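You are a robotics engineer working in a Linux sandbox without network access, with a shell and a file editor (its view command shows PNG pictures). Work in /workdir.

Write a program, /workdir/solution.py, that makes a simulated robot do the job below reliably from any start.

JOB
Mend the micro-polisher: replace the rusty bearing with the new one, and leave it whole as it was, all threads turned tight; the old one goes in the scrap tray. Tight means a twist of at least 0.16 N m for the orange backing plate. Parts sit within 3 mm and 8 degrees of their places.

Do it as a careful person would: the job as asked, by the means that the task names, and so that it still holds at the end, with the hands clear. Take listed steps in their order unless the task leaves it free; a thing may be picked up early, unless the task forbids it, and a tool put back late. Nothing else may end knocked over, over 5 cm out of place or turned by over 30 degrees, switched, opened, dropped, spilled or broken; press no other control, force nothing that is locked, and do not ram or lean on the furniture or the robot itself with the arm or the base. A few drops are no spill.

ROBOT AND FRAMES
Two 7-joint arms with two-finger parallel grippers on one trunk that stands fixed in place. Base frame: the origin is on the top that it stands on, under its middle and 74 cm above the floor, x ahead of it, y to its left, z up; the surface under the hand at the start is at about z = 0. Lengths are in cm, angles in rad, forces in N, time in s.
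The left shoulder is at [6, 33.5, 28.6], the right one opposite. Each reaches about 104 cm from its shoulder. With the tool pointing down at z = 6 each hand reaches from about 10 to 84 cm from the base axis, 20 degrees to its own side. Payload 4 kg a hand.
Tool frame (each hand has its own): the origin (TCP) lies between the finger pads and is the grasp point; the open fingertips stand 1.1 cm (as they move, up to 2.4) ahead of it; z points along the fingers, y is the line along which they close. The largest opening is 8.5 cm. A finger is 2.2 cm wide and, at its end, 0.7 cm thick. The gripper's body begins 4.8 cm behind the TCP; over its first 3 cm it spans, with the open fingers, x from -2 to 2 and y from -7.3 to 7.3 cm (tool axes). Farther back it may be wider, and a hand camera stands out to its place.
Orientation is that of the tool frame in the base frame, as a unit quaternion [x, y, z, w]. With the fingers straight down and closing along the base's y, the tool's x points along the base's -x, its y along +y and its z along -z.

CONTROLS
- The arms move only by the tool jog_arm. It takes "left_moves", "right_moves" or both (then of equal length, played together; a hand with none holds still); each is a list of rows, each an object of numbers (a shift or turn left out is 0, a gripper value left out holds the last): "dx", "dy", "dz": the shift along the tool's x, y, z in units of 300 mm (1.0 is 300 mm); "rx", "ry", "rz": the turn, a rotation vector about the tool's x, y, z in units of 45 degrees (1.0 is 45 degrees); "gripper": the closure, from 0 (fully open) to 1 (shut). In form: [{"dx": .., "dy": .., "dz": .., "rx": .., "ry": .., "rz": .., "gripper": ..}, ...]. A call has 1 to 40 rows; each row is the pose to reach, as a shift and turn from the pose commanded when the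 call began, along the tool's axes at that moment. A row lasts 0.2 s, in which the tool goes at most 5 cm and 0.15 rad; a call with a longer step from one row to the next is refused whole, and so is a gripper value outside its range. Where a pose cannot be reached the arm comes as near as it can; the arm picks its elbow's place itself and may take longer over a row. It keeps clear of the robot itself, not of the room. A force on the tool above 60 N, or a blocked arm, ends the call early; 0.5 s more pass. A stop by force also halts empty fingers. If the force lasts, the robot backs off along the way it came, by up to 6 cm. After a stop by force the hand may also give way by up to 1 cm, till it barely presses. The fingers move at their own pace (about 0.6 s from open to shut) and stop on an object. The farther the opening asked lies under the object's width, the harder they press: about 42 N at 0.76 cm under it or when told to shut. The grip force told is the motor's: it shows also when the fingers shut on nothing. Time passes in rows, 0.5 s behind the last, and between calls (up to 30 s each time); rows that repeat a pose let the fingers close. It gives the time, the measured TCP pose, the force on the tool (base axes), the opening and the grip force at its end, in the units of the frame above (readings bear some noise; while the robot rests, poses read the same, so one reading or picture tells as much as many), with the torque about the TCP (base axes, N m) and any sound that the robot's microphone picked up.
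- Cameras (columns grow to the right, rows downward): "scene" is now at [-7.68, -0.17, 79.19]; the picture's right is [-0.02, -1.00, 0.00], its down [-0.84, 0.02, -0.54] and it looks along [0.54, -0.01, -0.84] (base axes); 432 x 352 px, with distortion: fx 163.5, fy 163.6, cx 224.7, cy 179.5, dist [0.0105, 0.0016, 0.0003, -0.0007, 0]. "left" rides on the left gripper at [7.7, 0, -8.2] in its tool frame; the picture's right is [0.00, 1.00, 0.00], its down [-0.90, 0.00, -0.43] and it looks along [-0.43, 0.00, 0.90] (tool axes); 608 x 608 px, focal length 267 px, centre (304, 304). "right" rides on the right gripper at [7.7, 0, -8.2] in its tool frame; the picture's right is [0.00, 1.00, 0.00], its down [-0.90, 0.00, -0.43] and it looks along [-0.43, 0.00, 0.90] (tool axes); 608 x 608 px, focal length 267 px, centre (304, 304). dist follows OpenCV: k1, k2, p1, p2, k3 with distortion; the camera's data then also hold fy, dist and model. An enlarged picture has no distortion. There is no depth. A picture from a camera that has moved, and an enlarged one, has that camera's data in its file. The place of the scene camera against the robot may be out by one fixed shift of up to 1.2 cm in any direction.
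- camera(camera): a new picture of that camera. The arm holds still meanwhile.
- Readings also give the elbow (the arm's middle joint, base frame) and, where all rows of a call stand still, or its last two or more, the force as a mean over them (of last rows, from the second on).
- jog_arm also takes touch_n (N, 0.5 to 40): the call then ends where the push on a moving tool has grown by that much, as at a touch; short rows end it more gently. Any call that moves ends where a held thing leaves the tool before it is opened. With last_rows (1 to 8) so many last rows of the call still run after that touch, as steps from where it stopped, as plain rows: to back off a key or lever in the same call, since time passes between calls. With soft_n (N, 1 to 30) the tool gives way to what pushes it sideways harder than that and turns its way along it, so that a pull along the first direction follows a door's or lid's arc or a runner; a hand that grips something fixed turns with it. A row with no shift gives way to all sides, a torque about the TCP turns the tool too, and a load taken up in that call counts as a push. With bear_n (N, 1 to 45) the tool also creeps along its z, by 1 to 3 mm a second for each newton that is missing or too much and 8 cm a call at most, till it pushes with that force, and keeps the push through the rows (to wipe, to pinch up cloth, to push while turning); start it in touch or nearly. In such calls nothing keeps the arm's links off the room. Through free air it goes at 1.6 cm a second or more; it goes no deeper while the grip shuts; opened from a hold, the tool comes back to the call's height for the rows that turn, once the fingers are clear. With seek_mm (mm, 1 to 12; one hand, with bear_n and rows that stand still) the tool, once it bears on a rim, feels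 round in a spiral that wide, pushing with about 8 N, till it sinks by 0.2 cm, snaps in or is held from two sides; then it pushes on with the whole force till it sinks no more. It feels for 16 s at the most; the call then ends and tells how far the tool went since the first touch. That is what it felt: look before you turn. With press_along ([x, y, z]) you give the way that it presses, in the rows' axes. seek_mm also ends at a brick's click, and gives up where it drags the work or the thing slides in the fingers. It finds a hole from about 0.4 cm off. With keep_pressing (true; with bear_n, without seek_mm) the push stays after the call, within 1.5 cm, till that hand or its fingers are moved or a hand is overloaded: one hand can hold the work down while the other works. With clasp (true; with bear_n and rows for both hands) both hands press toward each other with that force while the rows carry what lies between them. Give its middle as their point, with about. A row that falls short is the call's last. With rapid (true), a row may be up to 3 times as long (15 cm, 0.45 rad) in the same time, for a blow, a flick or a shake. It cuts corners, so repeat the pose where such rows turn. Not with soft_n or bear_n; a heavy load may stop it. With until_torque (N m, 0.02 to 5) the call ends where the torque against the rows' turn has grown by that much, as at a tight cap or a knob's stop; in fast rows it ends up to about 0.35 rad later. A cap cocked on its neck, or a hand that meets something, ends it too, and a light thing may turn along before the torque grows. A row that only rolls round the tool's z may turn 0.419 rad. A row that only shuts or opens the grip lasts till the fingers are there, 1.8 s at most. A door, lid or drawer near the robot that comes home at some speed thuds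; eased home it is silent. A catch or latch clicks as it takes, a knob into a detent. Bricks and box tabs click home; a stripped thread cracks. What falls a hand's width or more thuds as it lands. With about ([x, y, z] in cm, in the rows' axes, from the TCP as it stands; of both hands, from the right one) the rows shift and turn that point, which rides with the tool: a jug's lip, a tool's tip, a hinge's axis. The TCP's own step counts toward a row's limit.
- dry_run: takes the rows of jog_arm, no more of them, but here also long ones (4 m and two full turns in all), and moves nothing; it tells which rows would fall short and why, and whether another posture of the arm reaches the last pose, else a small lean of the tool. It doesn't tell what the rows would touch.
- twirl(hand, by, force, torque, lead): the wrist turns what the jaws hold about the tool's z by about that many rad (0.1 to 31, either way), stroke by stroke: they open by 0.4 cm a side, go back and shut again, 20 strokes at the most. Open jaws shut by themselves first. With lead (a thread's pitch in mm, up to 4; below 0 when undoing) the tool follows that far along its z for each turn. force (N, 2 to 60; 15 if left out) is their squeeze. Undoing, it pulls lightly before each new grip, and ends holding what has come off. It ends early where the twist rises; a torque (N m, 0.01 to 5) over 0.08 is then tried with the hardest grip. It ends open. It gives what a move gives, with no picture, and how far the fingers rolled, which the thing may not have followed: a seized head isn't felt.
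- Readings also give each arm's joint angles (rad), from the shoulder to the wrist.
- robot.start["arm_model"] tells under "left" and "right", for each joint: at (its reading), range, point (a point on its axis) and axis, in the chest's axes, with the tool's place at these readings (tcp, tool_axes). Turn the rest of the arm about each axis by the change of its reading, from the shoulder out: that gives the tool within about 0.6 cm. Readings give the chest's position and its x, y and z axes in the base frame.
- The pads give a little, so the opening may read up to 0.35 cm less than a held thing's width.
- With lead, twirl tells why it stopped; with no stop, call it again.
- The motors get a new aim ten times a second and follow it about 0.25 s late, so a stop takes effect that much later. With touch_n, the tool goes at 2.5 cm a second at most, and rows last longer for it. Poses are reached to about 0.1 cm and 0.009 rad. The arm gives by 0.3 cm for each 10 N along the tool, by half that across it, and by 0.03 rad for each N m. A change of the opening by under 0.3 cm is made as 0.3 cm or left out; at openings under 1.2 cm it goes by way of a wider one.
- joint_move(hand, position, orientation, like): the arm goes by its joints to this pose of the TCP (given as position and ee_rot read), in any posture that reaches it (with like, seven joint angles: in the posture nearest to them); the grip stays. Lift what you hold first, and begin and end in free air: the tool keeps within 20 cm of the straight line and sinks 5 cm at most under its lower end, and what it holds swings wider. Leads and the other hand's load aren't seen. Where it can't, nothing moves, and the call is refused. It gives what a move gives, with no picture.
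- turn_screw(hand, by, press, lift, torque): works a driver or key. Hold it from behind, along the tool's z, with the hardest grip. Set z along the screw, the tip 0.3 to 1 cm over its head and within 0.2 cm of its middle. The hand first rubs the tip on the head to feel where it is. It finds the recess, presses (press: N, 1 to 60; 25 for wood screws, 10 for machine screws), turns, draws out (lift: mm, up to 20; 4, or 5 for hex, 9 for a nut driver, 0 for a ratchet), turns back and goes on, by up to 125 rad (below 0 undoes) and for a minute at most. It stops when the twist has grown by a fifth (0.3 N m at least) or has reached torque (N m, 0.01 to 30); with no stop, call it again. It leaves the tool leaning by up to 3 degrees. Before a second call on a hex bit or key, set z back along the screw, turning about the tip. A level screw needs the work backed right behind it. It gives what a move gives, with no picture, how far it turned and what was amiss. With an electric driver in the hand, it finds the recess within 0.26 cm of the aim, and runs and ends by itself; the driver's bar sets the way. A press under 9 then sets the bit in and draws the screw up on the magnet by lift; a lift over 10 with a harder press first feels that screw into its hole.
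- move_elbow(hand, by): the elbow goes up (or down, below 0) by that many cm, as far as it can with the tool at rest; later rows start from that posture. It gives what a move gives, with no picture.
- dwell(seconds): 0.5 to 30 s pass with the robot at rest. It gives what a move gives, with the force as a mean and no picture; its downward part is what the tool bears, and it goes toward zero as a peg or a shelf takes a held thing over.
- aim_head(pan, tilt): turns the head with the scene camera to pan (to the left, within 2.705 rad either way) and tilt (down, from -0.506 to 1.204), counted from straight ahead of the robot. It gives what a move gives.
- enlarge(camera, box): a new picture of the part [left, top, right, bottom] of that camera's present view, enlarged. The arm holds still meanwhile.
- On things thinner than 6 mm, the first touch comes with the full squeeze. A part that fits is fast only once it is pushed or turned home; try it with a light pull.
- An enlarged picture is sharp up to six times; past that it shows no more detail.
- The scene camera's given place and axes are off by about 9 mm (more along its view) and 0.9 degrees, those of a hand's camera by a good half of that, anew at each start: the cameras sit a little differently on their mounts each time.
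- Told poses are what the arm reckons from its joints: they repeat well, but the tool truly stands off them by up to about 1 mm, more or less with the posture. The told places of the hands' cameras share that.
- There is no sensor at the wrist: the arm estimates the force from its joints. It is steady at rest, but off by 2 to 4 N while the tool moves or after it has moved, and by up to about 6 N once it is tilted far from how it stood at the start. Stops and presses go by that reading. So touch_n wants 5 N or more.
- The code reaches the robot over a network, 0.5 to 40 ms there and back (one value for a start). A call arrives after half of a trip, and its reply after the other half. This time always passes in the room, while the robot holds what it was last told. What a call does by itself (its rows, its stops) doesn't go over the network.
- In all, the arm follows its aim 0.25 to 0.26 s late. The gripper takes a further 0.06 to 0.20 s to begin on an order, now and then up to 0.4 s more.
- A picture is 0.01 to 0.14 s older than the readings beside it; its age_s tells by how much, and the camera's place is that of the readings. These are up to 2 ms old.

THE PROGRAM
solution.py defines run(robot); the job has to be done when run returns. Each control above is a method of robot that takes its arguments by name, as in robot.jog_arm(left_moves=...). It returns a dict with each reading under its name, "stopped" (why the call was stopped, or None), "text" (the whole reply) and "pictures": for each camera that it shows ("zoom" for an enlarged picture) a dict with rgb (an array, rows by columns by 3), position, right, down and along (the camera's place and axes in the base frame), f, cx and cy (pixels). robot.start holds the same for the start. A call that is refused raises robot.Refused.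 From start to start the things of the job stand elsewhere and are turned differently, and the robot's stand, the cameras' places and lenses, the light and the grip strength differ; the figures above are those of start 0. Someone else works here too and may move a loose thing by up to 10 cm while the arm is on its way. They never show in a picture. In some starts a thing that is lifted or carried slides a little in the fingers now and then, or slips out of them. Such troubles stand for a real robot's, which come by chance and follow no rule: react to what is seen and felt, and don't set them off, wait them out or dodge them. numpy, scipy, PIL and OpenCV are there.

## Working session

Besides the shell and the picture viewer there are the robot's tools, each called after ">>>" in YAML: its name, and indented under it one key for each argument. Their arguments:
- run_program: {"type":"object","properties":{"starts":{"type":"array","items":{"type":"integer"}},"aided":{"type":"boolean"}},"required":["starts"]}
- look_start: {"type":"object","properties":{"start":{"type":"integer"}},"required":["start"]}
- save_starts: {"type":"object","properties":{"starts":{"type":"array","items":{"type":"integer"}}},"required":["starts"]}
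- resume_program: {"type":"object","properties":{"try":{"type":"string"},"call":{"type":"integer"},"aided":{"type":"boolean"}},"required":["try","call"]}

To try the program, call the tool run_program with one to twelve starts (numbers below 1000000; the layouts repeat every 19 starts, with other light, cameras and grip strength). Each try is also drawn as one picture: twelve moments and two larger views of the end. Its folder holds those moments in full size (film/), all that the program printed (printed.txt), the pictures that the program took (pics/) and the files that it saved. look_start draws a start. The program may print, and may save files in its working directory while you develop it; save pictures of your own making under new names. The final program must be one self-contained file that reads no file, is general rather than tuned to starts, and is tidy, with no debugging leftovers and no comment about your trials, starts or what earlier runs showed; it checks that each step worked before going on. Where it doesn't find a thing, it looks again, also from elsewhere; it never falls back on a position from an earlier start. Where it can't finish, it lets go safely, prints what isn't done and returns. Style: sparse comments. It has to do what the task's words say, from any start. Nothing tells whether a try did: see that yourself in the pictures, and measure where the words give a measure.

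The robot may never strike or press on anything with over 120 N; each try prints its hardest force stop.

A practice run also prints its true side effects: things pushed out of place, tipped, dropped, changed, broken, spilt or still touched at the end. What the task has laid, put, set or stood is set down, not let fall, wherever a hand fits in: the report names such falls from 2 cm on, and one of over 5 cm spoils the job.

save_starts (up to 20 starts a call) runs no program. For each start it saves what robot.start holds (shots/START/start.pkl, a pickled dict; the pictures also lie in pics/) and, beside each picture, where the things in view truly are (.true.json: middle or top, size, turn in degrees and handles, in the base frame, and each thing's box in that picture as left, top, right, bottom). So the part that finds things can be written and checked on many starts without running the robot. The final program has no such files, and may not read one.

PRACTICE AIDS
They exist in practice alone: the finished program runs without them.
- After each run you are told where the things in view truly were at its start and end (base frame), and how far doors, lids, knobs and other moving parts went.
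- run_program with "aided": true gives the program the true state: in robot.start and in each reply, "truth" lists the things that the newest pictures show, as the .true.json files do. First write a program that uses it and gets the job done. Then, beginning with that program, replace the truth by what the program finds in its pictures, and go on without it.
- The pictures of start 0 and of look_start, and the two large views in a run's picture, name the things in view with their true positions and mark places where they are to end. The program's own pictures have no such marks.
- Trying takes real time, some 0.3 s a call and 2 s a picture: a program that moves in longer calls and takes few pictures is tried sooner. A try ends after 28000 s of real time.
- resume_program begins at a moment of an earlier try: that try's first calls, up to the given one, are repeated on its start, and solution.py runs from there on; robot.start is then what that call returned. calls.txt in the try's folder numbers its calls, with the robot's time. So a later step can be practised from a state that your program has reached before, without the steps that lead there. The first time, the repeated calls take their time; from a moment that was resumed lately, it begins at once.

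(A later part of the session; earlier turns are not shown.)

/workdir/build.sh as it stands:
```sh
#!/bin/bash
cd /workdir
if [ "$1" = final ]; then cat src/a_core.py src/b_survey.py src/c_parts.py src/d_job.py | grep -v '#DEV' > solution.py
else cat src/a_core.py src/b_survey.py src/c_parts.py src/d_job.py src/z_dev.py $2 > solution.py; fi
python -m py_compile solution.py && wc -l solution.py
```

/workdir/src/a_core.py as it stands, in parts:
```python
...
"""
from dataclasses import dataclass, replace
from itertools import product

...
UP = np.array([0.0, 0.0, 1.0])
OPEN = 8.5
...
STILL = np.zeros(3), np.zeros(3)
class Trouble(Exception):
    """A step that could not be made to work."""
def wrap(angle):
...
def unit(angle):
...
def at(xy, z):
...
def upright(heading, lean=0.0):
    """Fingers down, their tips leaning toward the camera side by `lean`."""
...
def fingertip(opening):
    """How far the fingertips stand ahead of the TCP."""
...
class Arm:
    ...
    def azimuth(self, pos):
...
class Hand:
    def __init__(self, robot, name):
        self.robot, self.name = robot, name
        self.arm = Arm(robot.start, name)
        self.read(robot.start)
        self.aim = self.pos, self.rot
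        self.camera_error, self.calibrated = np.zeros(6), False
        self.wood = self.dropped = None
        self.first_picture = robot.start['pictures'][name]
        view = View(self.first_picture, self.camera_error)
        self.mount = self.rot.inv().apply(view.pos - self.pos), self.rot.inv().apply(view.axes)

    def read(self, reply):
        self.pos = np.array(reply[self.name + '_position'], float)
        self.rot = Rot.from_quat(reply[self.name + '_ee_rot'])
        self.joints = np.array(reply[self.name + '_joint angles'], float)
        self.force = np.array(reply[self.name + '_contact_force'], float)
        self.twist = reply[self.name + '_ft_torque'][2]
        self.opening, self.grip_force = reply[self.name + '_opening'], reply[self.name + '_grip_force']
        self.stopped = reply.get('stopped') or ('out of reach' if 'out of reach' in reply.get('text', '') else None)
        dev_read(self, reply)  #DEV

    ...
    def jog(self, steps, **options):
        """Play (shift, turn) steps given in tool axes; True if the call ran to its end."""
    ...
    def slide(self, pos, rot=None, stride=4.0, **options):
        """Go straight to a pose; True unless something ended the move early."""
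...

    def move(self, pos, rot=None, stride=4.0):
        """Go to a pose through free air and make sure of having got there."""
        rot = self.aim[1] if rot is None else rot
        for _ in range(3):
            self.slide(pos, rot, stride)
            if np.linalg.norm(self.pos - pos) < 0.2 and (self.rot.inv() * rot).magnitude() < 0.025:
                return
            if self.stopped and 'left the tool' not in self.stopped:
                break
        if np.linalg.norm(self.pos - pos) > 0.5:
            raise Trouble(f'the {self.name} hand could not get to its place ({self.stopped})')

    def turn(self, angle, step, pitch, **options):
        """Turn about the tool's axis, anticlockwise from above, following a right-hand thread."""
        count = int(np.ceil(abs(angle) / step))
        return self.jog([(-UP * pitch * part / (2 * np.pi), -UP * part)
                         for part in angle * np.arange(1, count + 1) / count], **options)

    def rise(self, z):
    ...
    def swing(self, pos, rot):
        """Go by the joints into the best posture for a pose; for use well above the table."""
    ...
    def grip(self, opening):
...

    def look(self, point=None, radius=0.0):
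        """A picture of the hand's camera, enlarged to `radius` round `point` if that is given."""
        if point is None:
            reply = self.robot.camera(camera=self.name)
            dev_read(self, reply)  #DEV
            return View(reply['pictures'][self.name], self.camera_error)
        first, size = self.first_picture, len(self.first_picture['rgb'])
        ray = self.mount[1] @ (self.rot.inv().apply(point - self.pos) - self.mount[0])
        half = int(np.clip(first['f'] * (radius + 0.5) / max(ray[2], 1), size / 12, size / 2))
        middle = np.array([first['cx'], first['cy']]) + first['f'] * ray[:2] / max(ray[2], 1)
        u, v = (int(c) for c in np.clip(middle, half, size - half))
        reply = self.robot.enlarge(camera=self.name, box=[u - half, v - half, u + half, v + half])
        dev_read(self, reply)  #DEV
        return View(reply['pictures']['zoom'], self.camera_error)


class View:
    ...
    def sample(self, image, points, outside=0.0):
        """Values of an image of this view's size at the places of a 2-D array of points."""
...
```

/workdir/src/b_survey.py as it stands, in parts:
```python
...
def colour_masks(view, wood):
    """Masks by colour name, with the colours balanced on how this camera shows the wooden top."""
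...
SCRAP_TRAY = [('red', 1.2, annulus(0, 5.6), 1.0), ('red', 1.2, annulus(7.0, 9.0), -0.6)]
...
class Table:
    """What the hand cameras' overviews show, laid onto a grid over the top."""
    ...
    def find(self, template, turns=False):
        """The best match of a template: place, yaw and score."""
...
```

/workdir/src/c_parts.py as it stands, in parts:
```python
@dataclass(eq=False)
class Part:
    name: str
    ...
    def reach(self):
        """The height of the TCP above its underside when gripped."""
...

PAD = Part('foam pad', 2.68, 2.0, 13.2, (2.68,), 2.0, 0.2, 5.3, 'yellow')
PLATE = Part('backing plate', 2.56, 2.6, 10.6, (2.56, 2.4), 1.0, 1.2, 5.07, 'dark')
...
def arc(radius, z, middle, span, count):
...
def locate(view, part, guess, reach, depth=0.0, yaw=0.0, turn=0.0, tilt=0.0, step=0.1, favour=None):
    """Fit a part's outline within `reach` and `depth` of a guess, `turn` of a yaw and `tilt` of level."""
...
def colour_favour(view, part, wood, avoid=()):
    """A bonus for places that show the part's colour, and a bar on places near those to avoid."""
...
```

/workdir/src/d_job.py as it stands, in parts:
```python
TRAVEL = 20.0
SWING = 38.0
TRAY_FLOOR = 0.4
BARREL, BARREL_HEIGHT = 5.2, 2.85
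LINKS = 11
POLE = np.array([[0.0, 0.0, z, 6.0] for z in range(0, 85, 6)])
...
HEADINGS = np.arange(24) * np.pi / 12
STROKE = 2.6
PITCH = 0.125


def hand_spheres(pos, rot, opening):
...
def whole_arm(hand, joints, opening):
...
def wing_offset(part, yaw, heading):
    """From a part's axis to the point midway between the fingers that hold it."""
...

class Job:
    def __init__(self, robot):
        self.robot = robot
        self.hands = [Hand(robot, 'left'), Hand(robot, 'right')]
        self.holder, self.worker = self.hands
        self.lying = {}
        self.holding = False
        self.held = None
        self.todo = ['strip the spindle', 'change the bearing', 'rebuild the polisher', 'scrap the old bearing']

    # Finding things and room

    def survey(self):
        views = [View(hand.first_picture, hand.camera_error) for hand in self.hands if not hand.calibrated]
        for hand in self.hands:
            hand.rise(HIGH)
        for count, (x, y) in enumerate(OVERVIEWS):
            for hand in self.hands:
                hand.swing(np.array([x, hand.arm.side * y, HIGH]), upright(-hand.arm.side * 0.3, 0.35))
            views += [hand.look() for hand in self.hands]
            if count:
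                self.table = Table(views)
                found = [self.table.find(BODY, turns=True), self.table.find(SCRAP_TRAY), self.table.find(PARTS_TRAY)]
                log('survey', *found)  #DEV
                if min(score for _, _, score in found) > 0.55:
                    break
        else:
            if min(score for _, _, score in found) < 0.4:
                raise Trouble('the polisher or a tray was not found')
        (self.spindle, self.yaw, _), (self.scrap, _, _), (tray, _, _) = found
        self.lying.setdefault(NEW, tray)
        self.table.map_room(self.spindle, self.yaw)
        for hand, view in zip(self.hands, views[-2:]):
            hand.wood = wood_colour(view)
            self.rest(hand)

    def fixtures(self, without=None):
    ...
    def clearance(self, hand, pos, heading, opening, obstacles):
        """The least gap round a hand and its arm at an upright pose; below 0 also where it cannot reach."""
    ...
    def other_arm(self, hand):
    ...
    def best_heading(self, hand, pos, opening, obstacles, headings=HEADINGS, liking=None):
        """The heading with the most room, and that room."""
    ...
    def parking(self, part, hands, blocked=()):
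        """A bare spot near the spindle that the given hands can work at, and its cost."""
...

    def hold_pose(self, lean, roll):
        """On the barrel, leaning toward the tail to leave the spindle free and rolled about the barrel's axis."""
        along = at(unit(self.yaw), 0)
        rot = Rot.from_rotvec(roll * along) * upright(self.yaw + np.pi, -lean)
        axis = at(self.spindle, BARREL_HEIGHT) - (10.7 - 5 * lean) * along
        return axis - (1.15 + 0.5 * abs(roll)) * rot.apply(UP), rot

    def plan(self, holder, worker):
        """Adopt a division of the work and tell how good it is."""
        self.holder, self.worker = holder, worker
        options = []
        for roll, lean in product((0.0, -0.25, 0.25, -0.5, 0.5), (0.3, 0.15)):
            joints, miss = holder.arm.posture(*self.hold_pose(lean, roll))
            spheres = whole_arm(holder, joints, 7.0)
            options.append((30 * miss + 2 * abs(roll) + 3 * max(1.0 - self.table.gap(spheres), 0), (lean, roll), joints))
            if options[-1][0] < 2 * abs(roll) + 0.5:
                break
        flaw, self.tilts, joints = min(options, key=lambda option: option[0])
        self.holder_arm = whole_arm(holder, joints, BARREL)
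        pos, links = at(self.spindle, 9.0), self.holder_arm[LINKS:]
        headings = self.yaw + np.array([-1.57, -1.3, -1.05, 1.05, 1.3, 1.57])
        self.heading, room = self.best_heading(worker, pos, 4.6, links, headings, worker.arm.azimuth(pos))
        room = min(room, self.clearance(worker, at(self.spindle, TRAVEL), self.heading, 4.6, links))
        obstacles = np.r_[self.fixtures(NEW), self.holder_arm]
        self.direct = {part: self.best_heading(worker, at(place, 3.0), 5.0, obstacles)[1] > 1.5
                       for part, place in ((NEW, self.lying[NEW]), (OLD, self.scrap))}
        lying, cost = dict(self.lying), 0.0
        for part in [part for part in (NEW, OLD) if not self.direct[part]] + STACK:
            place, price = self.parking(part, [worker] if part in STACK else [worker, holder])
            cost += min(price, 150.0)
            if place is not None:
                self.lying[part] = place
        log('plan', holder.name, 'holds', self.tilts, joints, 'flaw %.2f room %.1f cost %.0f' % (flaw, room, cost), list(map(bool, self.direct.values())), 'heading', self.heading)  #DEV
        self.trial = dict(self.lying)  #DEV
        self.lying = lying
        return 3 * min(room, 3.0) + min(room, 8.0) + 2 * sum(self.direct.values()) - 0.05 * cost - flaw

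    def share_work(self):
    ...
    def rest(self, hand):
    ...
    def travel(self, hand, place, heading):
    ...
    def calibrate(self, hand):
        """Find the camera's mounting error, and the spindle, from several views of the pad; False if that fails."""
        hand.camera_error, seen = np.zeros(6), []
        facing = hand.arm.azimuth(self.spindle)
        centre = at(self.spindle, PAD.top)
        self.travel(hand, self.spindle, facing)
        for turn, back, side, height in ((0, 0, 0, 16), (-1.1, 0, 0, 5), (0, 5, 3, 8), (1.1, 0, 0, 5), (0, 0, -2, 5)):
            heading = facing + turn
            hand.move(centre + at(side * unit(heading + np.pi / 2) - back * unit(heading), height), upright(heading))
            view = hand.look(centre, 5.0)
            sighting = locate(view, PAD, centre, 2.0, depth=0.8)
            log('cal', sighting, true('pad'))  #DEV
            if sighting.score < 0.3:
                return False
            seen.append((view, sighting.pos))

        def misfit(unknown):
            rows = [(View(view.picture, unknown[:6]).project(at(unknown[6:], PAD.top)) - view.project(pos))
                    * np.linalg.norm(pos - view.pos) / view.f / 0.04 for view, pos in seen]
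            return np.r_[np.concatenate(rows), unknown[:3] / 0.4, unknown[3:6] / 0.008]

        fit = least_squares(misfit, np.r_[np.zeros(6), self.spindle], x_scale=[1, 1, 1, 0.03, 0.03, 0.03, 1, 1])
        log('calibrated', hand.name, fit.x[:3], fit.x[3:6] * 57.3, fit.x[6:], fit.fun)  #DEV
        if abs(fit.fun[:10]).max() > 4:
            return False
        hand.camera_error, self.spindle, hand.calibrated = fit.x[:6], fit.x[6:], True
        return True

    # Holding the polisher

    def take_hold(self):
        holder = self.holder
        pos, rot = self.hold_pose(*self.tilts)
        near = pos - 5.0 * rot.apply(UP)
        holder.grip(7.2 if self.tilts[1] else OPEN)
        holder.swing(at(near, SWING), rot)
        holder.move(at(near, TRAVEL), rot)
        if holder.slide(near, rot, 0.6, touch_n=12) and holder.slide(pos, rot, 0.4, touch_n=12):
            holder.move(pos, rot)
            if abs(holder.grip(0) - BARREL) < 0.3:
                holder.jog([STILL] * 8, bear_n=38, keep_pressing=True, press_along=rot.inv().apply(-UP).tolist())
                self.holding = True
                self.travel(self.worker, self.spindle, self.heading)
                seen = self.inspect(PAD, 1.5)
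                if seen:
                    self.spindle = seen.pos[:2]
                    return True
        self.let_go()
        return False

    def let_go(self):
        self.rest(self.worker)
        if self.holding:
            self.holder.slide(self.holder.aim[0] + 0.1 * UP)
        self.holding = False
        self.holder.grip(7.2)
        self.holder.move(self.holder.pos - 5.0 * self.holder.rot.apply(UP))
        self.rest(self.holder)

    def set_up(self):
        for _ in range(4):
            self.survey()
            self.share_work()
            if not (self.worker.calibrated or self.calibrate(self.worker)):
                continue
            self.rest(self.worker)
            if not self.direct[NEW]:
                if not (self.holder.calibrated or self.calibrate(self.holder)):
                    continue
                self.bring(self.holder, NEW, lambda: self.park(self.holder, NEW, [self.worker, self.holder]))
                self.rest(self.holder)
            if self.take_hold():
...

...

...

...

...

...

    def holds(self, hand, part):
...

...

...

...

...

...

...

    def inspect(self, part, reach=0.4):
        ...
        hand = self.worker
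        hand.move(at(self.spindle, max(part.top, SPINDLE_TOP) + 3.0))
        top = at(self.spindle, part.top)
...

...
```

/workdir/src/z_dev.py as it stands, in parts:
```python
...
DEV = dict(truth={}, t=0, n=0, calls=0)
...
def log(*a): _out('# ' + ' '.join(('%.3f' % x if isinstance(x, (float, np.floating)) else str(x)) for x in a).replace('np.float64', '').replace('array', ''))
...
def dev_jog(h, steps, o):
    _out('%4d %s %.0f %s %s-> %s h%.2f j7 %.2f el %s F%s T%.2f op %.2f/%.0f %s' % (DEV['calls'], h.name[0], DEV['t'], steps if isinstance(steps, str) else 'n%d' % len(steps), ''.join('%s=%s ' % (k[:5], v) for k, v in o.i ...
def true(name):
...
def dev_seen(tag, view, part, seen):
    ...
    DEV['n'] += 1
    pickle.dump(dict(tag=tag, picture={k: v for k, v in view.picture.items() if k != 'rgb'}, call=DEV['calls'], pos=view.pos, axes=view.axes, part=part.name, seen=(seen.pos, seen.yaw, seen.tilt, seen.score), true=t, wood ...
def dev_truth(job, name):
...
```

View /workdir/tmp/v.png

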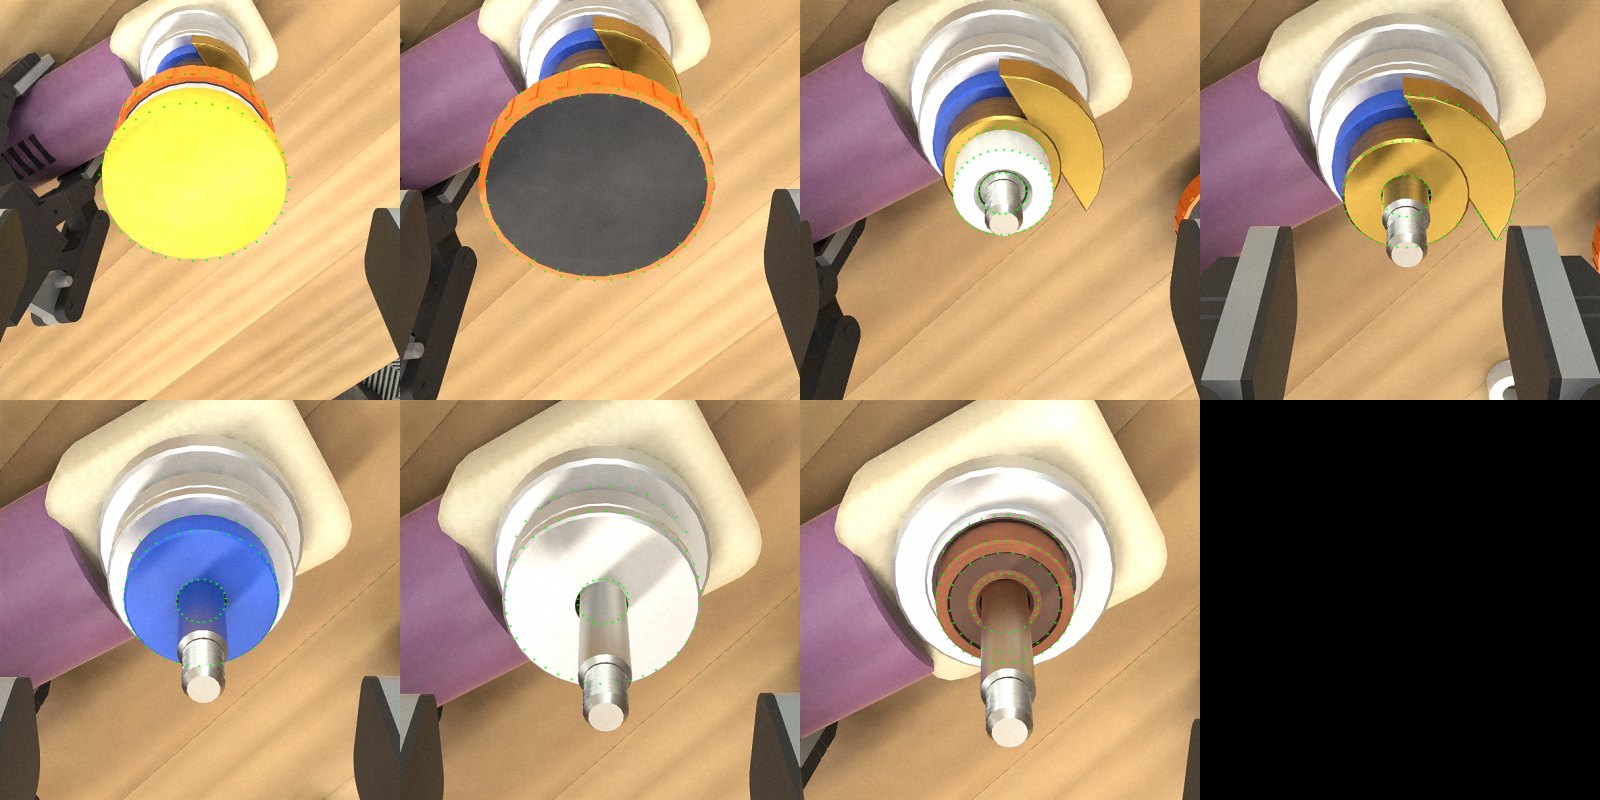

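```bash
cd /workdir; cp -r src tmp/src_v1; python - <<'E'
import re
s=open('src/c_parts.py').read()
a=s.index("PAD = Part("); b=s.index("@dataclass\nclass Sighting")
s=s[:a]+'''PAD = Part('foam pad', 2.68, 2.0, 13.2, (2.59,), 0.96, 0.2, 5.3, 'yellow')
PLATE = Part('backing plate', 2.56, 2.6, 10.6, (2.43, 2.57), 1.0, 1.2, 5.1, 'dark')
SPACER = Part('spacer', 1.1, 1.0, 9.5, (1.1, 0.64), 0.9, 0.2, 2.2, 'pale')
WEIGHT = Part('counterweight', 1.35, 1.1, 8.4, (1.35, 0.55), 1.1, 0.2, 3.8, 'brass', winged=True)
SEAL = Part('dust seal', 1.7, 0.9, 7.5, (1.68, 0.54), 0.8, 0.15, 3.4, 'blue')
COVER = Part('bearing cover', 2.15, 1.4, 6.1, (2.11, 0.55), 1.35, 0.3, 4.28, 'pale')
OLD = Part('rusty bearing', 1.5, 1.4, 5.6, (1.49, 1.22, 0.62), 1.3, 0.6, 3.0, 'rust')
NEW = Part('new bearing', 1.5, 1.4, 5.6, (1.49, 1.22, 0.62), 1.3, 0.6, 2.92, 'red')
TIP = Part('spindle', 0.5, 0.0, 11.6, (0.29,), 1.25, 0.0, 1.0, 'pale')
STACK = [PAD, PLATE, SPACER, WEIGHT, SEAL, COVER]
WING, WING_SPAN = 2.39, 1.07


'''+s[b:]
open('src/c_parts.py','w').write(s)

s=open('src/a_core.py').read()
a=s.index("    def move(self"); b=s.index("    def turn(self")
s=s[:a]+'''    def move(self, pos, rot=None, within=0.2):
        """Go to a pose through free air and make sure of having got there."""
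        rot = self.aim[1] if rot is None else rot
        for _ in range(3):
            if np.linalg.norm(self.pos - pos) < within and (self.rot.inv() * rot).magnitude() < 0.025:
                return
            if self.slide(pos, rot):
                self.aim = 0.4 * self.aim[0] + 0.6 * self.pos, self.aim[1]
            elif 'left the tool' not in self.stopped:
                break
        if np.linalg.norm(self.pos - pos) > 0.5:
            raise Trouble(f'the {self.name} hand could not get to its place ({self.stopped})')

    def push(self, depth, rows=3):
        """Lower the aim, whatever resists, and read the force at rest."""
        down = self.rot.inv().apply(-UP)
        return self.jog([(down * depth * min(k / rows, 1), np.zeros(3)) for k in range(1, rows + 3)])

'''+s[b:]
s=s.replace("from dataclasses import dataclass, replace\n","from contextlib import suppress\nfrom dataclasses import dataclass, replace\nfrom functools import partial\n")
s=s.replace("""        self.wood = self.dropped = None
""","""        self.wood = self.held = self.dropped = None
""")
s=s.replace("""        self.stopped = reply.get('stopped') or""","""        self.last = reply
        self.stopped = reply.get('stopped') or""") if False else s
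s=s.replace("""    def look(self, point=None""","""    def holds(self):
        if self.held is None:
            return False
        return self.grip_force > 1.0 if self.held is PAD else abs(self.opening - self.held.width) < 0.3

    def release(self, part):
        self.grip(min(part.width + 1.6, OPEN))
        self.held = None

    def look(self, point=None""")
open('src/a_core.py','w').write(s)

s=open('src/d_job.py').read()
s=s.replace("BARREL, BARREL_HEIGHT = 5.2, 2.85\n","BARREL_TOP = 5.45\nHOLD_FORCE = 42.0\n")
a=s.index("class Job:"); b=s.index("    # Finding things and room")
s=s[:a]+'''class Job:
    def __init__(self, robot):
        self.robot = robot
        self.hands = [Hand(robot, 'left'), Hand(robot, 'right')]
        self.holder, self.worker = self.hands
        self.fitted = [TIP, OLD] + STACK[::-1]
        self.lying = {}
        self.holding = False
        self.yaw = self.wing = self.wing_in_hand = None

'''+s[b:]
s=s.replace("        self.lying.setdefault(NEW, tray)\n","        self.wing = self.yaw\n        self.lying.setdefault(NEW, tray)\n")
a=s.index("    def hold_pose("); b=s.index("    def plan(")
s=s[:a]+'''    def hold_pose(self, lean, roll):
        """Shut fingers on top of the barrel, leaning toward the tail and rolled about the barrel's axis."""
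        along = at(unit(self.yaw), 0)
        rot = Rot.from_rotvec(roll * along) * upright(self.yaw + np.pi, -lean)
        corner = np.array([1.1, -0.7 * np.sign(rot.apply([0, 1, 0])[2]) * bool(roll), fingertip(0.0)])
        return at(self.spindle, BARREL_TOP) - (12.4 - 9.4 * lean) * along - rot.apply(corner), rot

'''+s[b:]
s=s.replace("product((0.0, -0.25, 0.25, -0.5, 0.5), (0.3, 0.15))","product((0.0, -0.25, 0.25, -0.5, 0.5), (0.45, 0.3, 0.15))")
s=s.replace("spheres = whole_arm(holder, joints, 7.0)","spheres = whole_arm(holder, joints, 0.0)")
s=s.replace("whole_arm(holder, joints, BARREL)","whole_arm(holder, joints, 0.0)")
s=s[:s.index("    # Holding the polisher")]
s+='''    # Holding the polisher

    def take_hold(self):
        holder = self.holder
        pos, rot = self.hold_pose(*self.tilts)
        holder.grip(0)
        holder.swing(at(pos, SWING), rot)
        holder.move(at(pos, TRAVEL), rot)
        self.holding = True
        if holder.slide(pos + 1.2 * UP, rot, 0.6, touch_n=12) and not holder.slide(pos - UP, rot, 0.2, touch_n=7):
            if abs(holder.pos[2] - pos[2]) < 0.6 and self.bear_down():
                self.travel(self.worker, self.spindle, self.heading)
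                if self.inspect(self.fitted[-1], settled=True):
                    return True
        self.let_go()
        return False

    def bear_down(self):
        holder = self.holder
        holder.push(0.0, 1)
        for _ in range(5):
            missing = HOLD_FORCE - holder.force[2]
            if abs(missing) < 4:
                return True
            holder.push(np.clip(0.022 * missing, -0.7, 0.7))
        return False

    def keep_hold(self):
        if self.holding and not self.bear_down():
            self.let_go()
        if not self.holding and not self.take_hold():
            raise Trouble('the polisher could not be held down')

    def let_go(self):
        self.rest(self.worker)
        if self.holding:
            self.holder.push(-4.0, 8)
            self.holding = False
        self.rest(self.holder)

    def set_up(self):
        for _ in range(4):
            self.survey()
            self.share_work()
            if not self.calibrate(self.worker):
                continue
            if not self.direct[NEW]:
                if not self.calibrate(self.holder):
                    continue
                self.hand_over(self.holder, NEW)
            if self.take_hold():
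                return
        raise Trouble('the polisher could not be held down')

    # Loose parts

    def search(self, hand, part):
        """Places where a part may lie: its last one, then the best matches in views from around there."""
        last = self.lying[part]
        yield last
        tried = []
        for offset in [np.zeros(2)] * 2 + [reach * unit(k * np.pi / 2 + reach) for reach in (10, 20) for k in range(4)]:
            over = at(last + offset, TRAVEL)
            liking = hand.heading + (2.0 if tried and not offset.any() else 0.0)
            heading, room = self.best_heading(hand, over, hand.opening, self.other_arm(hand), liking=liking)
            if room < 0.5:
                continue
            self.travel(hand, over[:2], heading)
            centre = at(over, part.height)
            view = hand.look(centre, 14.0)
            known = [place for other, place in self.lying.items() if other is not part]
            for _ in range(2):
                seen = locate(view, part, centre, 13.0, step=0.13,
                              favour=colour_favour(view, part, hand.wood, known + tried))
                dev_seen('search', view, part, seen)  #DEV
                tried.append(seen.pos[:2])
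                if seen.score > 0.3:
                    yield seen.pos[:2]

    def sight(self, hand, part, place):
        """A close look for a part that stands on the top or in a tray; None if it is not there."""
        view = hand.look(at(place, part.height), part.radius + 3.0)
        seen = locate(view, part, at(place, part.height), 2.2, turn=np.pi, favour=colour_favour(view, part, hand.wood))
        around = at(seen.pos, TRAY_FLOOR) + arc(part.extent + 1.4, 0, 0, np.pi, 36)[:, :3]
        masks = colour_masks(view, hand.wood)
        floor = TRAY_FLOOR if view.sample(masks['teal'] + masks['red'], around[None]).mean() > 0.6 else 0.0
        ray = seen.pos - view.pos
        seen = locate(view, part, seen.pos + ray * floor / ray[2], 0.2, yaw=seen.yaw, turn=0.1, step=0.05)
        dev_seen('sight', view, part, seen)  #DEV
        return seen if seen.score > 0.4 else None

    def grasp_heading(self, hand, part, place, yaw=None):
        headings = HEADINGS
        if yaw is not None and part.winged:
            headings = [yaw + turn for turn in wrap(self.heading - self.wing) + HEADINGS if abs(np.sin(turn)) > 0.85
                        and self.clearance(self.worker, at(self.spindle, 11.0), self.wing + turn, 4.6,
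                                           self.holder_arm[LINKS:]) > 0] or [yaw + self.heading - self.wing]
        obstacles = np.r_[self.fixtures(part), self.other_arm(hand)]
        return self.best_heading(hand, at(place, 2.8), part.width + 2.0, obstacles, headings, self.liking(hand, place))

    def pick(self, hand, part):
        """Take a loose part off the top or out of its tray; False if it is not found within reach."""
        for _ in range(6):
            hand.grip(min(part.width + 2.0, OPEN))
            for place in self.search(hand, part):
                heading, room = self.grasp_heading(hand, part, place)
                if room < -1.0:
                    continue
                self.travel(hand, place, heading)
                hand.move(at(place, part.height + 6.0))
                seen = self.sight(hand, part, place)
                if seen:
                    break
            else:
                return False
            place = self.lying[part] = seen.pos[:2]
            heading, _ = self.grasp_heading(hand, part, place, seen.yaw)
            pos = at(place + wing_offset(part, seen.yaw, heading), seen.pos[2] - part.height + part.reach)
            hand.move(at(pos, part.height + 6.0), upright(heading), within=0.12)
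            if self.close_on(hand, part, pos):
                self.wing_in_hand = wrap(seen.yaw - heading)
                hand.slide(pos + 3.0 * UP, stride=0.7)
                if hand.holds():
                    del self.lying[part]
                    return True
            hand.release(part)
            hand.rise(part.height + 6.0)
        return False

    def close_on(self, hand, part, pos, squeeze=4.0):
        if not hand.slide(pos + 0.1 * UP, stride=0.5, touch_n=7) and hand.pos[2] > pos[2] + 0.3:
            return False
        hand.slide(pos)
        hand.grip(squeeze if part is PAD else 0)
        hand.held, hand.dropped = part, None
        return hand.holds()

    def set_down(self, hand, place, floor=0.0):
        """Lower the held part till it touches and let it go; False if it is lost or something is in the way."""
        part = hand.held
        level = floor + part.reach
        hand.move(at(place, level + 4.0))
        if hand.holds() and hand.slide(at(place, level + 1.0), stride=0.5, touch_n=7):
            hand.slide(at(place, level - 0.45), stride=0.15, touch_n=5)
        if not hand.holds():
            return False
        if hand.pos[2] > level + 1.2:
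            hand.rise(TRAVEL)
            return False
        self.lying[part] = place - wing_offset(part, hand.heading + (self.wing_in_hand or 0.0), hand.heading)
        hand.release(part)
        hand.rise(level + 4.0)
        return True

    def park(self, hand, hands=None):
        """Put the held part on a bare spot; False if it slips out on the way."""
        part, blocked = hand.held, []
        for _ in range(4):
            place, _ = self.parking(part, hands or [hand], blocked)
            if place is None:
                break
            self.travel(hand, place, self.liking(hand, place))
            if hand.holds() and self.set_down(hand, place):
                return True
            if not hand.holds():
                return False
            blocked.append([*place, 1.0, 4.0])
        raise Trouble(f'there is no room to put the {part.name} down')

    def discard(self, hand):
        """Set the held old bearing down in the scrap tray and see that it is there."""
        for _ in range(4):
            obstacles = np.r_[self.fixtures(), self.other_arm(hand)]
            heading, room = self.best_heading(hand, at(self.scrap, 3.0), 4.6, obstacles)
            if room < 0:
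                break
            self.travel(hand, self.scrap, heading)
            if not hand.holds():
                return False
            place, _, score = Table([hand.look()]).find(SCRAP_TRAY)
            log('scrap', place, score, true('scrap'))  #DEV
            if score < 0.4:
                break
            moved, self.scrap = np.linalg.norm(place - self.scrap), place
            if moved < 2.0 and self.set_down(hand, place, TRAY_FLOOR):
                hand.rise(OLD.height + 6.0)
                seen = self.sight(hand, OLD, place)
                return bool(seen) and seen.pos[2] > OLD.height + TRAY_FLOOR / 2
        raise Trouble('the scrap tray was not found within reach')

    def bring(self, hand, part, deliver):
        """Deliver a part, picking it up first, and again whenever it gets lost on the way."""
        for _ in range(8):
            if not (hand.holds() or self.pick(hand, part)):
                if not self.holding:
                    break
                self.fetch(part)
            elif deliver():
                return
            elif not hand.holds():
                hand.held = None
                self.lying.setdefault(part, (hand.pos if hand.dropped is None else hand.dropped)[:2])
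                log('lost', part.name, self.lying[part])  #DEV
        raise Trouble(f'the {part.name} could not be brought to its place')

    def hand_over(self, hand, part):
        """Put a part where the worker can get at it while the polisher is held."""
        self.bring(hand, part, partial(self.park, hand, [self.worker] + [hand] * (hand is not self.worker)))
        self.rest(hand)

    def fetch(self, part):
        """Leave the polisher to get a part that has strayed out of the worker's room."""
        self.let_go()
        try:
            self.hand_over(self.worker, part)
        except Trouble:
            self.rest(self.worker)
            self.hand_over(self.holder, part)
        self.keep_hold()

    # The spindle

    def inspect(self, part, settled=False):
        """Measure the spindle afresh and find where on it the uppermost part sits; None if it is not there."""
        hand = self.worker
        mark = TIP if part.top <= TIP.top else part if settled else None
        for lift in (3.5, 6.0):
            hand.move(at(self.spindle, max(part.top, TIP.top) + lift))
            view = hand.look(at(self.spindle, max(part.top, 9.5)), 3.5)
            if mark:
                seen = locate(view, mark, at(self.spindle, mark.top), 0.9, step=0.05)
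                log('mark', mark.name, seen)  #DEV
                if seen.score > 0.42:
                    self.spindle = seen.pos[:2]
            tops = np.arange(part.top, max(part.seat, TIP.top) + part.height + 0.4, 0.8)
            seen = max((locate(view, part, at(self.spindle, top), 0.5, yaw=self.wing, turn=0.3) for top in tops),
                       key=lambda sighting: sighting.score)
            ray = seen.pos - view.pos
            seen.pos = view.pos + ray * ((self.spindle - view.pos[:2]) @ ray[:2]) / (ray[:2] @ ray[:2])
            dev_seen('inspect', view, part, seen)  #DEV
            if seen.score > 0.33 and (part is PAD or seen.pos[2] > part.top - 0.5):
                return seen
        return None

    def stroke_range(self):
        """The heading from which a clockwise stroke has the most room."""
        hand, pos = self.worker, at(self.spindle, 14.0)
        starts = hand.arm.azimuth(pos) + STROKE / 2 + np.linspace(-0.9, 0.9, 7)
        room = [min(self.clearance(hand, pos, start - turn, 6.2, self.other_arm(hand))
                    for turn in np.linspace(0, STROKE, 9)) for start in starts]
        return starts[np.argmax(np.minimum(room, 3.0) - 0.1 * abs(starts - starts[3]))]

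    def regrip(self, pos, heading):
        """Let the plate go, turn back to a heading and grip it again."""
        hand = self.worker
        hand.grip(6.4)
        back = wrap(heading - hand.heading)
        if abs(back) > 0.05:
            hand.turn(back, 0.38, 0.0)
        hand.move(pos, upright(heading))
        hand.grip(0)
        return hand.holds()

    def unscrew(self):
        hand = self.worker
        pos, start = at(self.spindle, PLATE.seat + PLATE.reach + 0.2), self.stroke_range() - STROKE
        hand.grip(6.6)
        hand.move(pos + 3.0 * UP, upright(start))
        if not self.close_on(hand, PLATE, pos):
            return False
        for count in range(20):
            hand.turn(STROKE, 0.26, PITCH)
            if count >= 9 and hand.slide(hand.aim[0] + 1.4 * UP, stride=0.12, touch_n=7):
                return hand.holds()
            if not (hand.holds() and self.regrip(pos, start)):
                break
        return False

    def pull_off(self, part, seen):
        """Draw a part off in short stages, so that a slip is noticed before the fingers drag the spindle."""
        hand = self.worker
        level = part.seat if part is PAD else max(seen.pos[2] - part.height, part.seat)
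        deeper = min(level - part.seat, part.inset - 0.1)
        pos = at(self.spindle + wing_offset(part, seen.yaw, self.heading), level + part.reach - deeper)
        clear = max(TIP.top, part.seat) + part.reach + 1.5
        hand.grip(min(part.width + 1.6, OPEN))
        hand.move(at(pos, clear), upright(self.heading), within=0.12)
        if not self.close_on(hand, part, pos, squeeze=2.5):
            return False
        self.wing_in_hand = wrap(seen.yaw - self.heading)
        stage = 1.2 if part in (OLD, NEW, SEAL) else 3.0
        while hand.holds() and hand.pos[2] < clear:
            height = hand.pos[2]
            if not hand.push(-stage, int(stage / 0.3)) or hand.pos[2] < height + 0.05:
                return False
        return hand.holds()

    def take_off(self, part, settled=True):
        hand = self.worker
        for _ in range(5):
            self.keep_hold()
            self.travel(hand, self.spindle, self.heading)
            seen = self.inspect(part, settled)
            if seen is None:
                self.lying[part] = self.spindle
                break
            if part.winged and settled:
                self.wing = seen.yaw
            if self.unscrew() if part is PLATE else self.pull_off(part, seen):
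                break
            hand.release(part)
            hand.move(at(hand.pos, max(part.top, TIP.top) + 3.5))
            settled = False
        else:
            raise Trouble(f'the {part.name} does not come off')
        self.fitted.remove(part)
        if part is OLD and self.direct[OLD]:
            self.bring(hand, part, partial(self.discard, hand))
        else:
            self.bring(hand, part, partial(self.park, hand, [hand] + [self.holder] * (part is OLD)))

    def present(self, part):
        """Bring the held part over the spindle; gives the TCP's offset from its underside, or None."""
        hand = self.worker
        heading = self.wing - self.wing_in_hand if part.winged else self.stroke_range() if part is PLATE else self.heading
        offset = at(wing_offset(part, self.wing, heading), part.reach)
        self.travel(hand, self.spindle + offset[:2], heading)
        if not hand.holds():
            return None
        top = hand.pos - offset + part.height * UP
        view = hand.look(top, part.radius + 1.8)
        seen = locate(view, part, top, 0.8, depth=0.8, yaw=self.wing, turn=0.2, tilt=0.25)
        dev_seen('held', view, part, seen)  #DEV
        log('offset', hand.pos - seen.pos + part.height * UP - offset, 'true', true(part.name) and hand.pos - true(part.name)[0] + part.height / 2 * UP - offset)  #DEV
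        if part is PAD or seen.score < 0.3:
            return offset
        ray = seen.pos - view.pos
        return hand.pos - (view.pos + ray * (top[2] - view.pos[2]) / ray[2]) + part.height * UP

    def put_on(self, part):
        hand = self.worker
        offset = self.present(part)
        if offset is None:
            return False
        over = at(self.spindle, 0) + offset
        hand.move(over + (max(TIP.top, part.seat) + 1.2) * UP, within=0.08)
        if not hand.holds():
            return False
        hand.slide(over + (part.seat - 0.3) * UP, stride=0.2, touch_n=5)
        log('rests at', hand.pos[2] - offset[2])  #DEV
        if part is not PAD and hand.pos[2] > over[2] + TIP.top - 0.3 and hand.holds():
            hand.jog([STILL] * 4, bear_n=10, seek_mm=6)
            log('sought', hand.pos - offset, DEV['r']['text'][:400])  #DEV
            if hand.pos[2] > over[2] + TIP.top - 0.3 and hand.holds():
                self.park(hand)
                return False
        if part is PLATE:
            self.screw_tight()
        elif hand.holds():
            hand.jog([STILL] * 15, bear_n=PRESS.get(part, 12))
            log('pressed to', hand.pos[2] - offset[2])  #DEV
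        hand.release(part)
        return True

    def press_home(self, part, top):
        """Press on the part's top with a fingertip on either side of the spindle."""
        hand, opening = self.worker, 2.2 if part is PAD else 1.5
        hand.move(at(self.spindle, top + fingertip(opening) + 1.2))
        hand.grip(opening)
        hand.slide(at(self.spindle, part.top + fingertip(opening) - 0.2), stride=0.2, touch_n=5)
        log('touches', hand.pos[2] - fingertip(opening))  #DEV
        hand.jog([STILL] * 12, bear_n=PRESS.get(part, 20))
        log('pressed', hand.pos[2] - fingertip(opening))  #DEV
        hand.push(-1.5)
        hand.release(part)

    def tighten(self):
        """Add twist in small steps; True once the plate bears well over the torque that counts as tight."""
        hand = self.worker
        for _ in range(12):
            hand.turn(-0.02, 0.02, 0.0)
            if abs(hand.twist) > 0.6:
                return True
        return False

    def screw_tight(self):
        hand = self.worker
        start, pos = hand.heading, at(self.spindle, PLATE.seat + PLATE.reach + 0.25)
        self.tight = False
        for count in range(20):
            options = {'bear_n': 6} if count < 3 else {}
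            if not hand.turn(-STROKE, 0.2 if count < 8 else 0.1, PITCH, until_torque=0.45, **options) and self.tighten():
                self.tight = True
                return
            if not self.regrip(pos, start):
                return

    def fit(self, part):
        """Put a part on the spindle and see it seated; one that sits amiss comes off for another try."""
        for _ in range(4):
            self.keep_hold()
            self.bring(self.worker, part, partial(self.put_on, part))
            seen = self.inspect(part)
            for count in range(2):
                if seen and part is not PLATE and (seen.pos[2] > part.top + 0.2 or part in PRESS and not count):
                    self.press_home(part, max(seen.pos[2], part.top))
                    seen = self.inspect(part)
            if seen is None:
                self.lying[part] = self.spindle
                continue
            self.fitted.append(part)
            if (np.linalg.norm(seen.pos - at(self.spindle, part.top)) < 0.3 and abs(wrap(seen.yaw - self.wing)) < 0.08
                    and (part is not PLATE or self.tight)):
                return
            self.take_off(part, settled=False)
        raise Trouble(f'the {part.name} does not seat')

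    def scrap_old(self):
        self.let_go()
        if not self.direct[OLD]:
            self.calibrate(self.holder)
            self.bring(self.holder, OLD, partial(self.discard, self.holder))
            self.rest(self.holder)

    def steps(self):
        return ([('hold the polisher down', self.set_up)]
                + [(f'take off the {part.name}', partial(self.take_off, part)) for part in STACK + [OLD]]
                + [(f'fit the {part.name}', partial(self.fit, part)) for part in [NEW] + STACK[::-1]]
                + [('leave the rusty bearing in the scrap tray, hands clear', self.scrap_old)])

    def give_up(self):
        """Set down what is held and draw both hands back."""
        for hand in (self.worker, self.holder):
            with suppress(Trouble, self.robot.Refused):
                if hand.holds() and (hand.pos[2] > TRAVEL - 1 or np.linalg.norm(hand.pos[:2] - self.spindle) > 2):
                    self.park(hand)
            with suppress(Trouble, self.robot.Refused):
                if hand.held:
                    hand.release(hand.held)
                self.rest(hand)


def run(robot):
    job = Job(robot)
    steps = job.steps()
    for index, (name, step) in enumerate(steps):
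        try:
            log('===', name)  #DEV
            step()
        except (Trouble, robot.Refused) as trouble:
            log('TROUBLE', traceback.format_exc())  #DEV
            job.give_up()
            print(f'Stopped: {trouble}. Not done: ' + '; '.join(name for name, _ in steps[index:]) + '.')
            return
'''
s=s.replace("PITCH = 0.125\n","PITCH = 0.125\nPRESS = {NEW: 42, SEAL: 35, PAD: 30}\n")
s=s.replace('''        hand.camera_error, seen = np.zeros(6), []
''','''        if hand.calibrated:
            return True
        seen = []
''')
s=s.replace('''            if sighting.score < 0.3:
                return False
            seen.append((view, sighting.pos))
''','''            if sighting.score < 0.3:
                break
            seen.append((view, sighting.pos))
        self.rest(hand)
        if len(seen) < 5:
            return False
''')
s=s.replace("SPINDLE_TOP","TIP.top")
open('src/d_job.py','w').write(s)

s=open('src/z_dev.py').read()
s=s.replace("""'TOUCH')[:45]))""","""'TOUCH')[:45]) + other(h))
def other(h):
    j = DEV.get('job')
    if not j or not j.holding or h is j.holder: return ''
    r, n = DEV['r'], j.holder.name
    return ' | z%.2f F%.0f' % (r[n + '_position'][2], r[n + '_contact_force'][2])""")
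s=s.replace("dict(tag=tag,","dict(tag=tag, t=DEV['t'],")
open('src/z_dev.py','w').write(s)
E
./build.sh dev; cat tmp/t_plan.py
```

```text
1247 solution.py
import sys,time,pickle,glob,os
sys.path.insert(0,'tmp')
exec(open('solution.py').read())
_out=lambda s:print(s[:170])
from truth import truth
class R: pass
ims=[]
for f in [glob.glob(f'runs/01[56]_start{s}/survey.pkl')[0] for s in (0,1,2,3,8,10,11,12,16,17,18,14)]:
    s=int(f.split('start')[1].split('/')[0])
    pics,T=pickle.load(open(f,'rb'))
    r=R(); r.start=pickle.load(open(f'shots/{s}/start.pkl','rb'))
    j=Job(r); t0=time.time()
    tb=j.table=Table([View(p,np.zeros(6)) for p in pics])
    j.spindle,j.yaw,sc=tb.find(BODY,True); j.scrap,_,sx=tb.find(SCRAP_TRAY); j.lying[NEW],_,sn=tb.find(PARTS_TRAY)
    tb.map_room(j.spindle,j.yaw)
    print('start',s,'yaw %.0f'%np.degrees(j.yaw))
    sc=[j.plan(*p) for p in (j.hands,j.hands[::-1])]
    o=_out; _out=lambda s:0; j.share_work(); _out=o
    print('   ',np.round(sc,1),j.holder.name,'holds','%.1fs'%(time.time()-t0))
    im=np.dstack([np.clip(tb.room*20,0,255),np.clip(tb.headroom*20,0,255),120*(tb.headroom==0)]).astype(np.uint8)
    im=cv2.resize(im[::-1,::-1],None,fx=1.8,fy=1.8)
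    px=lambda p:(int((62-p[1])*3.6),int((96-p[0])*3.6))
    for q in j.fixtures()[:12]: cv2.circle(im,px(q),int(q[3]*3.6),(200,0,200),-1)
    for q in j.holder_arm: cv2.circle(im,px(q),int(q[3]*3.6),(255,255,255),1)
    for p,q in j.trial.items(): cv2.circle(im,px(q),int(p.radius*3.6),(0,0,255),-1)
    cv2.line(im,px(j.spindle),px(j.spindle+10*unit(j.heading)),(0,0,0),2); cv2.putText(im,str(s),(5,20),0,.8,(255,255,255),2)
    ims.append(im)
cv2.imwrite('tmp/v.png',np.vstack([np.hstack(ims[i:i+4]) for i in range(0,12,4)]))
```

```bash
cd /workdir; sed -i 's/j.lying\[NEW\],_,sn=tb.find(PARTS_TRAY)/j.lying[NEW],_,sn=tb.find(PARTS_TRAY); j.wing=j.yaw/' tmp/t_plan.py; echo "p,r=j.hold_pose(.45,0);print(p,j.spindle,j.yaw,r.as_matrix())" >> tmp/t_plan.py; python tmp/t_plan.py 2>&1 | sed 's/\[[-0-9. ]*\] flaw/flaw/' | cut -c1-150
```

```text
start 0 yaw 41
# plan left holds (0.45, 0.0) flaw 0.00 room 1.8 cost 204 [True, False] heading 1.770
# plan right holds (0.45, 0.0) flaw 0.01 room 9.6 cost 153 [True, True] heading -0.580
    [-1.1 13.3] right holds 5.8s
start 1 yaw -18
# plan left holds (0.45, 0.0) flaw 0.01 room 10.6 cost 121 [True, False] heading 0.742
# plan right holds (0.45, 0.0) flaw 0.00 room 5.5 cost 317 [False, True] heading 0.742
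    [12.9  0.7] left holds 5.1s
start 2 yaw -128
# plan left holds (0.45, 0.0) flaw 0.00 room 11.2 cost 116 [True, False] heading -0.666
# plan right holds (0.45, 0.0) flaw 0.00 room -6.4 cost 1050 [True, False] heading -0.666
    [ 13.2 -76. ] left holds 15.2s
start 3 yaw -66
# plan left holds (0.15, 0.0) flaw 0.00 room 5.3 cost 149 [False, True] heading 0.422
# plan right holds (0.45, 0.0) flaw 0.00 room 1.8 cost 242 [False, False] heading -0.098
    [ 8.9 -4.9] left holds 8.1s
start 8 yaw 36
# plan left holds (0.45, 0.0) flaw 0.00 room 2.5 cost 204 [True, False] heading 1.683
# plan right holds (0.45, 0.0) flaw 0.02 room 11.2 cost 139 [True, True] heading -0.667
    [ 1.8 14. ] right holds 5.2s
start 10 yaw -112
# plan left holds (0.45, 0.0) flaw 0.17 room 8.6 cost 221 [False, False] heading -0.384
# plan right holds (0.45, 0.0) flaw 0.00 room -7.3 cost 1200 [False, False] heading -0.904
    [  5.8 -89.2] left holds 14.5s
start 11 yaw 158
# plan left holds (0.45, 0.0) flaw 0.00 room -2.8 cost 600 [True, False] heading 1.190
# plan right holds (0.45, 0.0) flaw 0.00 room 6.6 cost 184 [True, False] heading -1.953
    [-39.    8.4] right holds 17.2s
start 12 yaw 18
# plan left holds (0.45, 0.0) flaw 0.00 room 6.7 cost 165 [True, False] heading 1.368
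# plan right holds (0.45, 0.0) flaw 0.01 room 10.7 cost 147 [True, True] heading -0.732
    [ 9.4 13.6] right holds 5.0s
start 16 yaw -68
# plan left holds (0.3, 0.0) flaw 0.26 room 3.9 cost 184 [False, True] heading 0.389
# plan right holds (0.45, 0.0) flaw 0.00 room 0.4 cost 419 [False, False] heading -0.131
    [  5.5 -19.2] left holds 10.4s
start 17 yaw 45
# plan left holds (0.45, 0.0) flaw 0.00 room 1.8 cost 164 [True, False] heading -0.263
# plan right holds (0.45, 0.0) flaw 0.00 room 11.1 cost 114 [True, True] heading -0.513
    [ 0.9 15.3] right holds 4.4s
start 18 yaw -66
# plan left holds (0.15, -0.5) flaw 1.00 room 8.7 cost 131 [False, True] heading 0.422
# plan right holds (0.45, 0.0) flaw 0.00 room 0.3 cost 1004 [False, False] heading -0.098
    [ 11.5 -49.2] left holds 13.5s
start 14 yaw -62
# plan left holds (0.45, 0.0) flaw 0.01 room 11.8 cost 115 [True, False] heading 0.488
# plan right holds (0.45, 0.0) flaw 0.00 room -3.8 cost 347 [False, True] heading -0.032
    [ 13.2 -30.7] left holds 7.7s
[42.42 -6.64  8.13] [ 46.29 -13.92] -1.0821853071795857 [[-0.42  0.88  0.2 ]
 [ 0.8   0.47 -0.38]
 [-0.43  0.   -0.9 ]]
```

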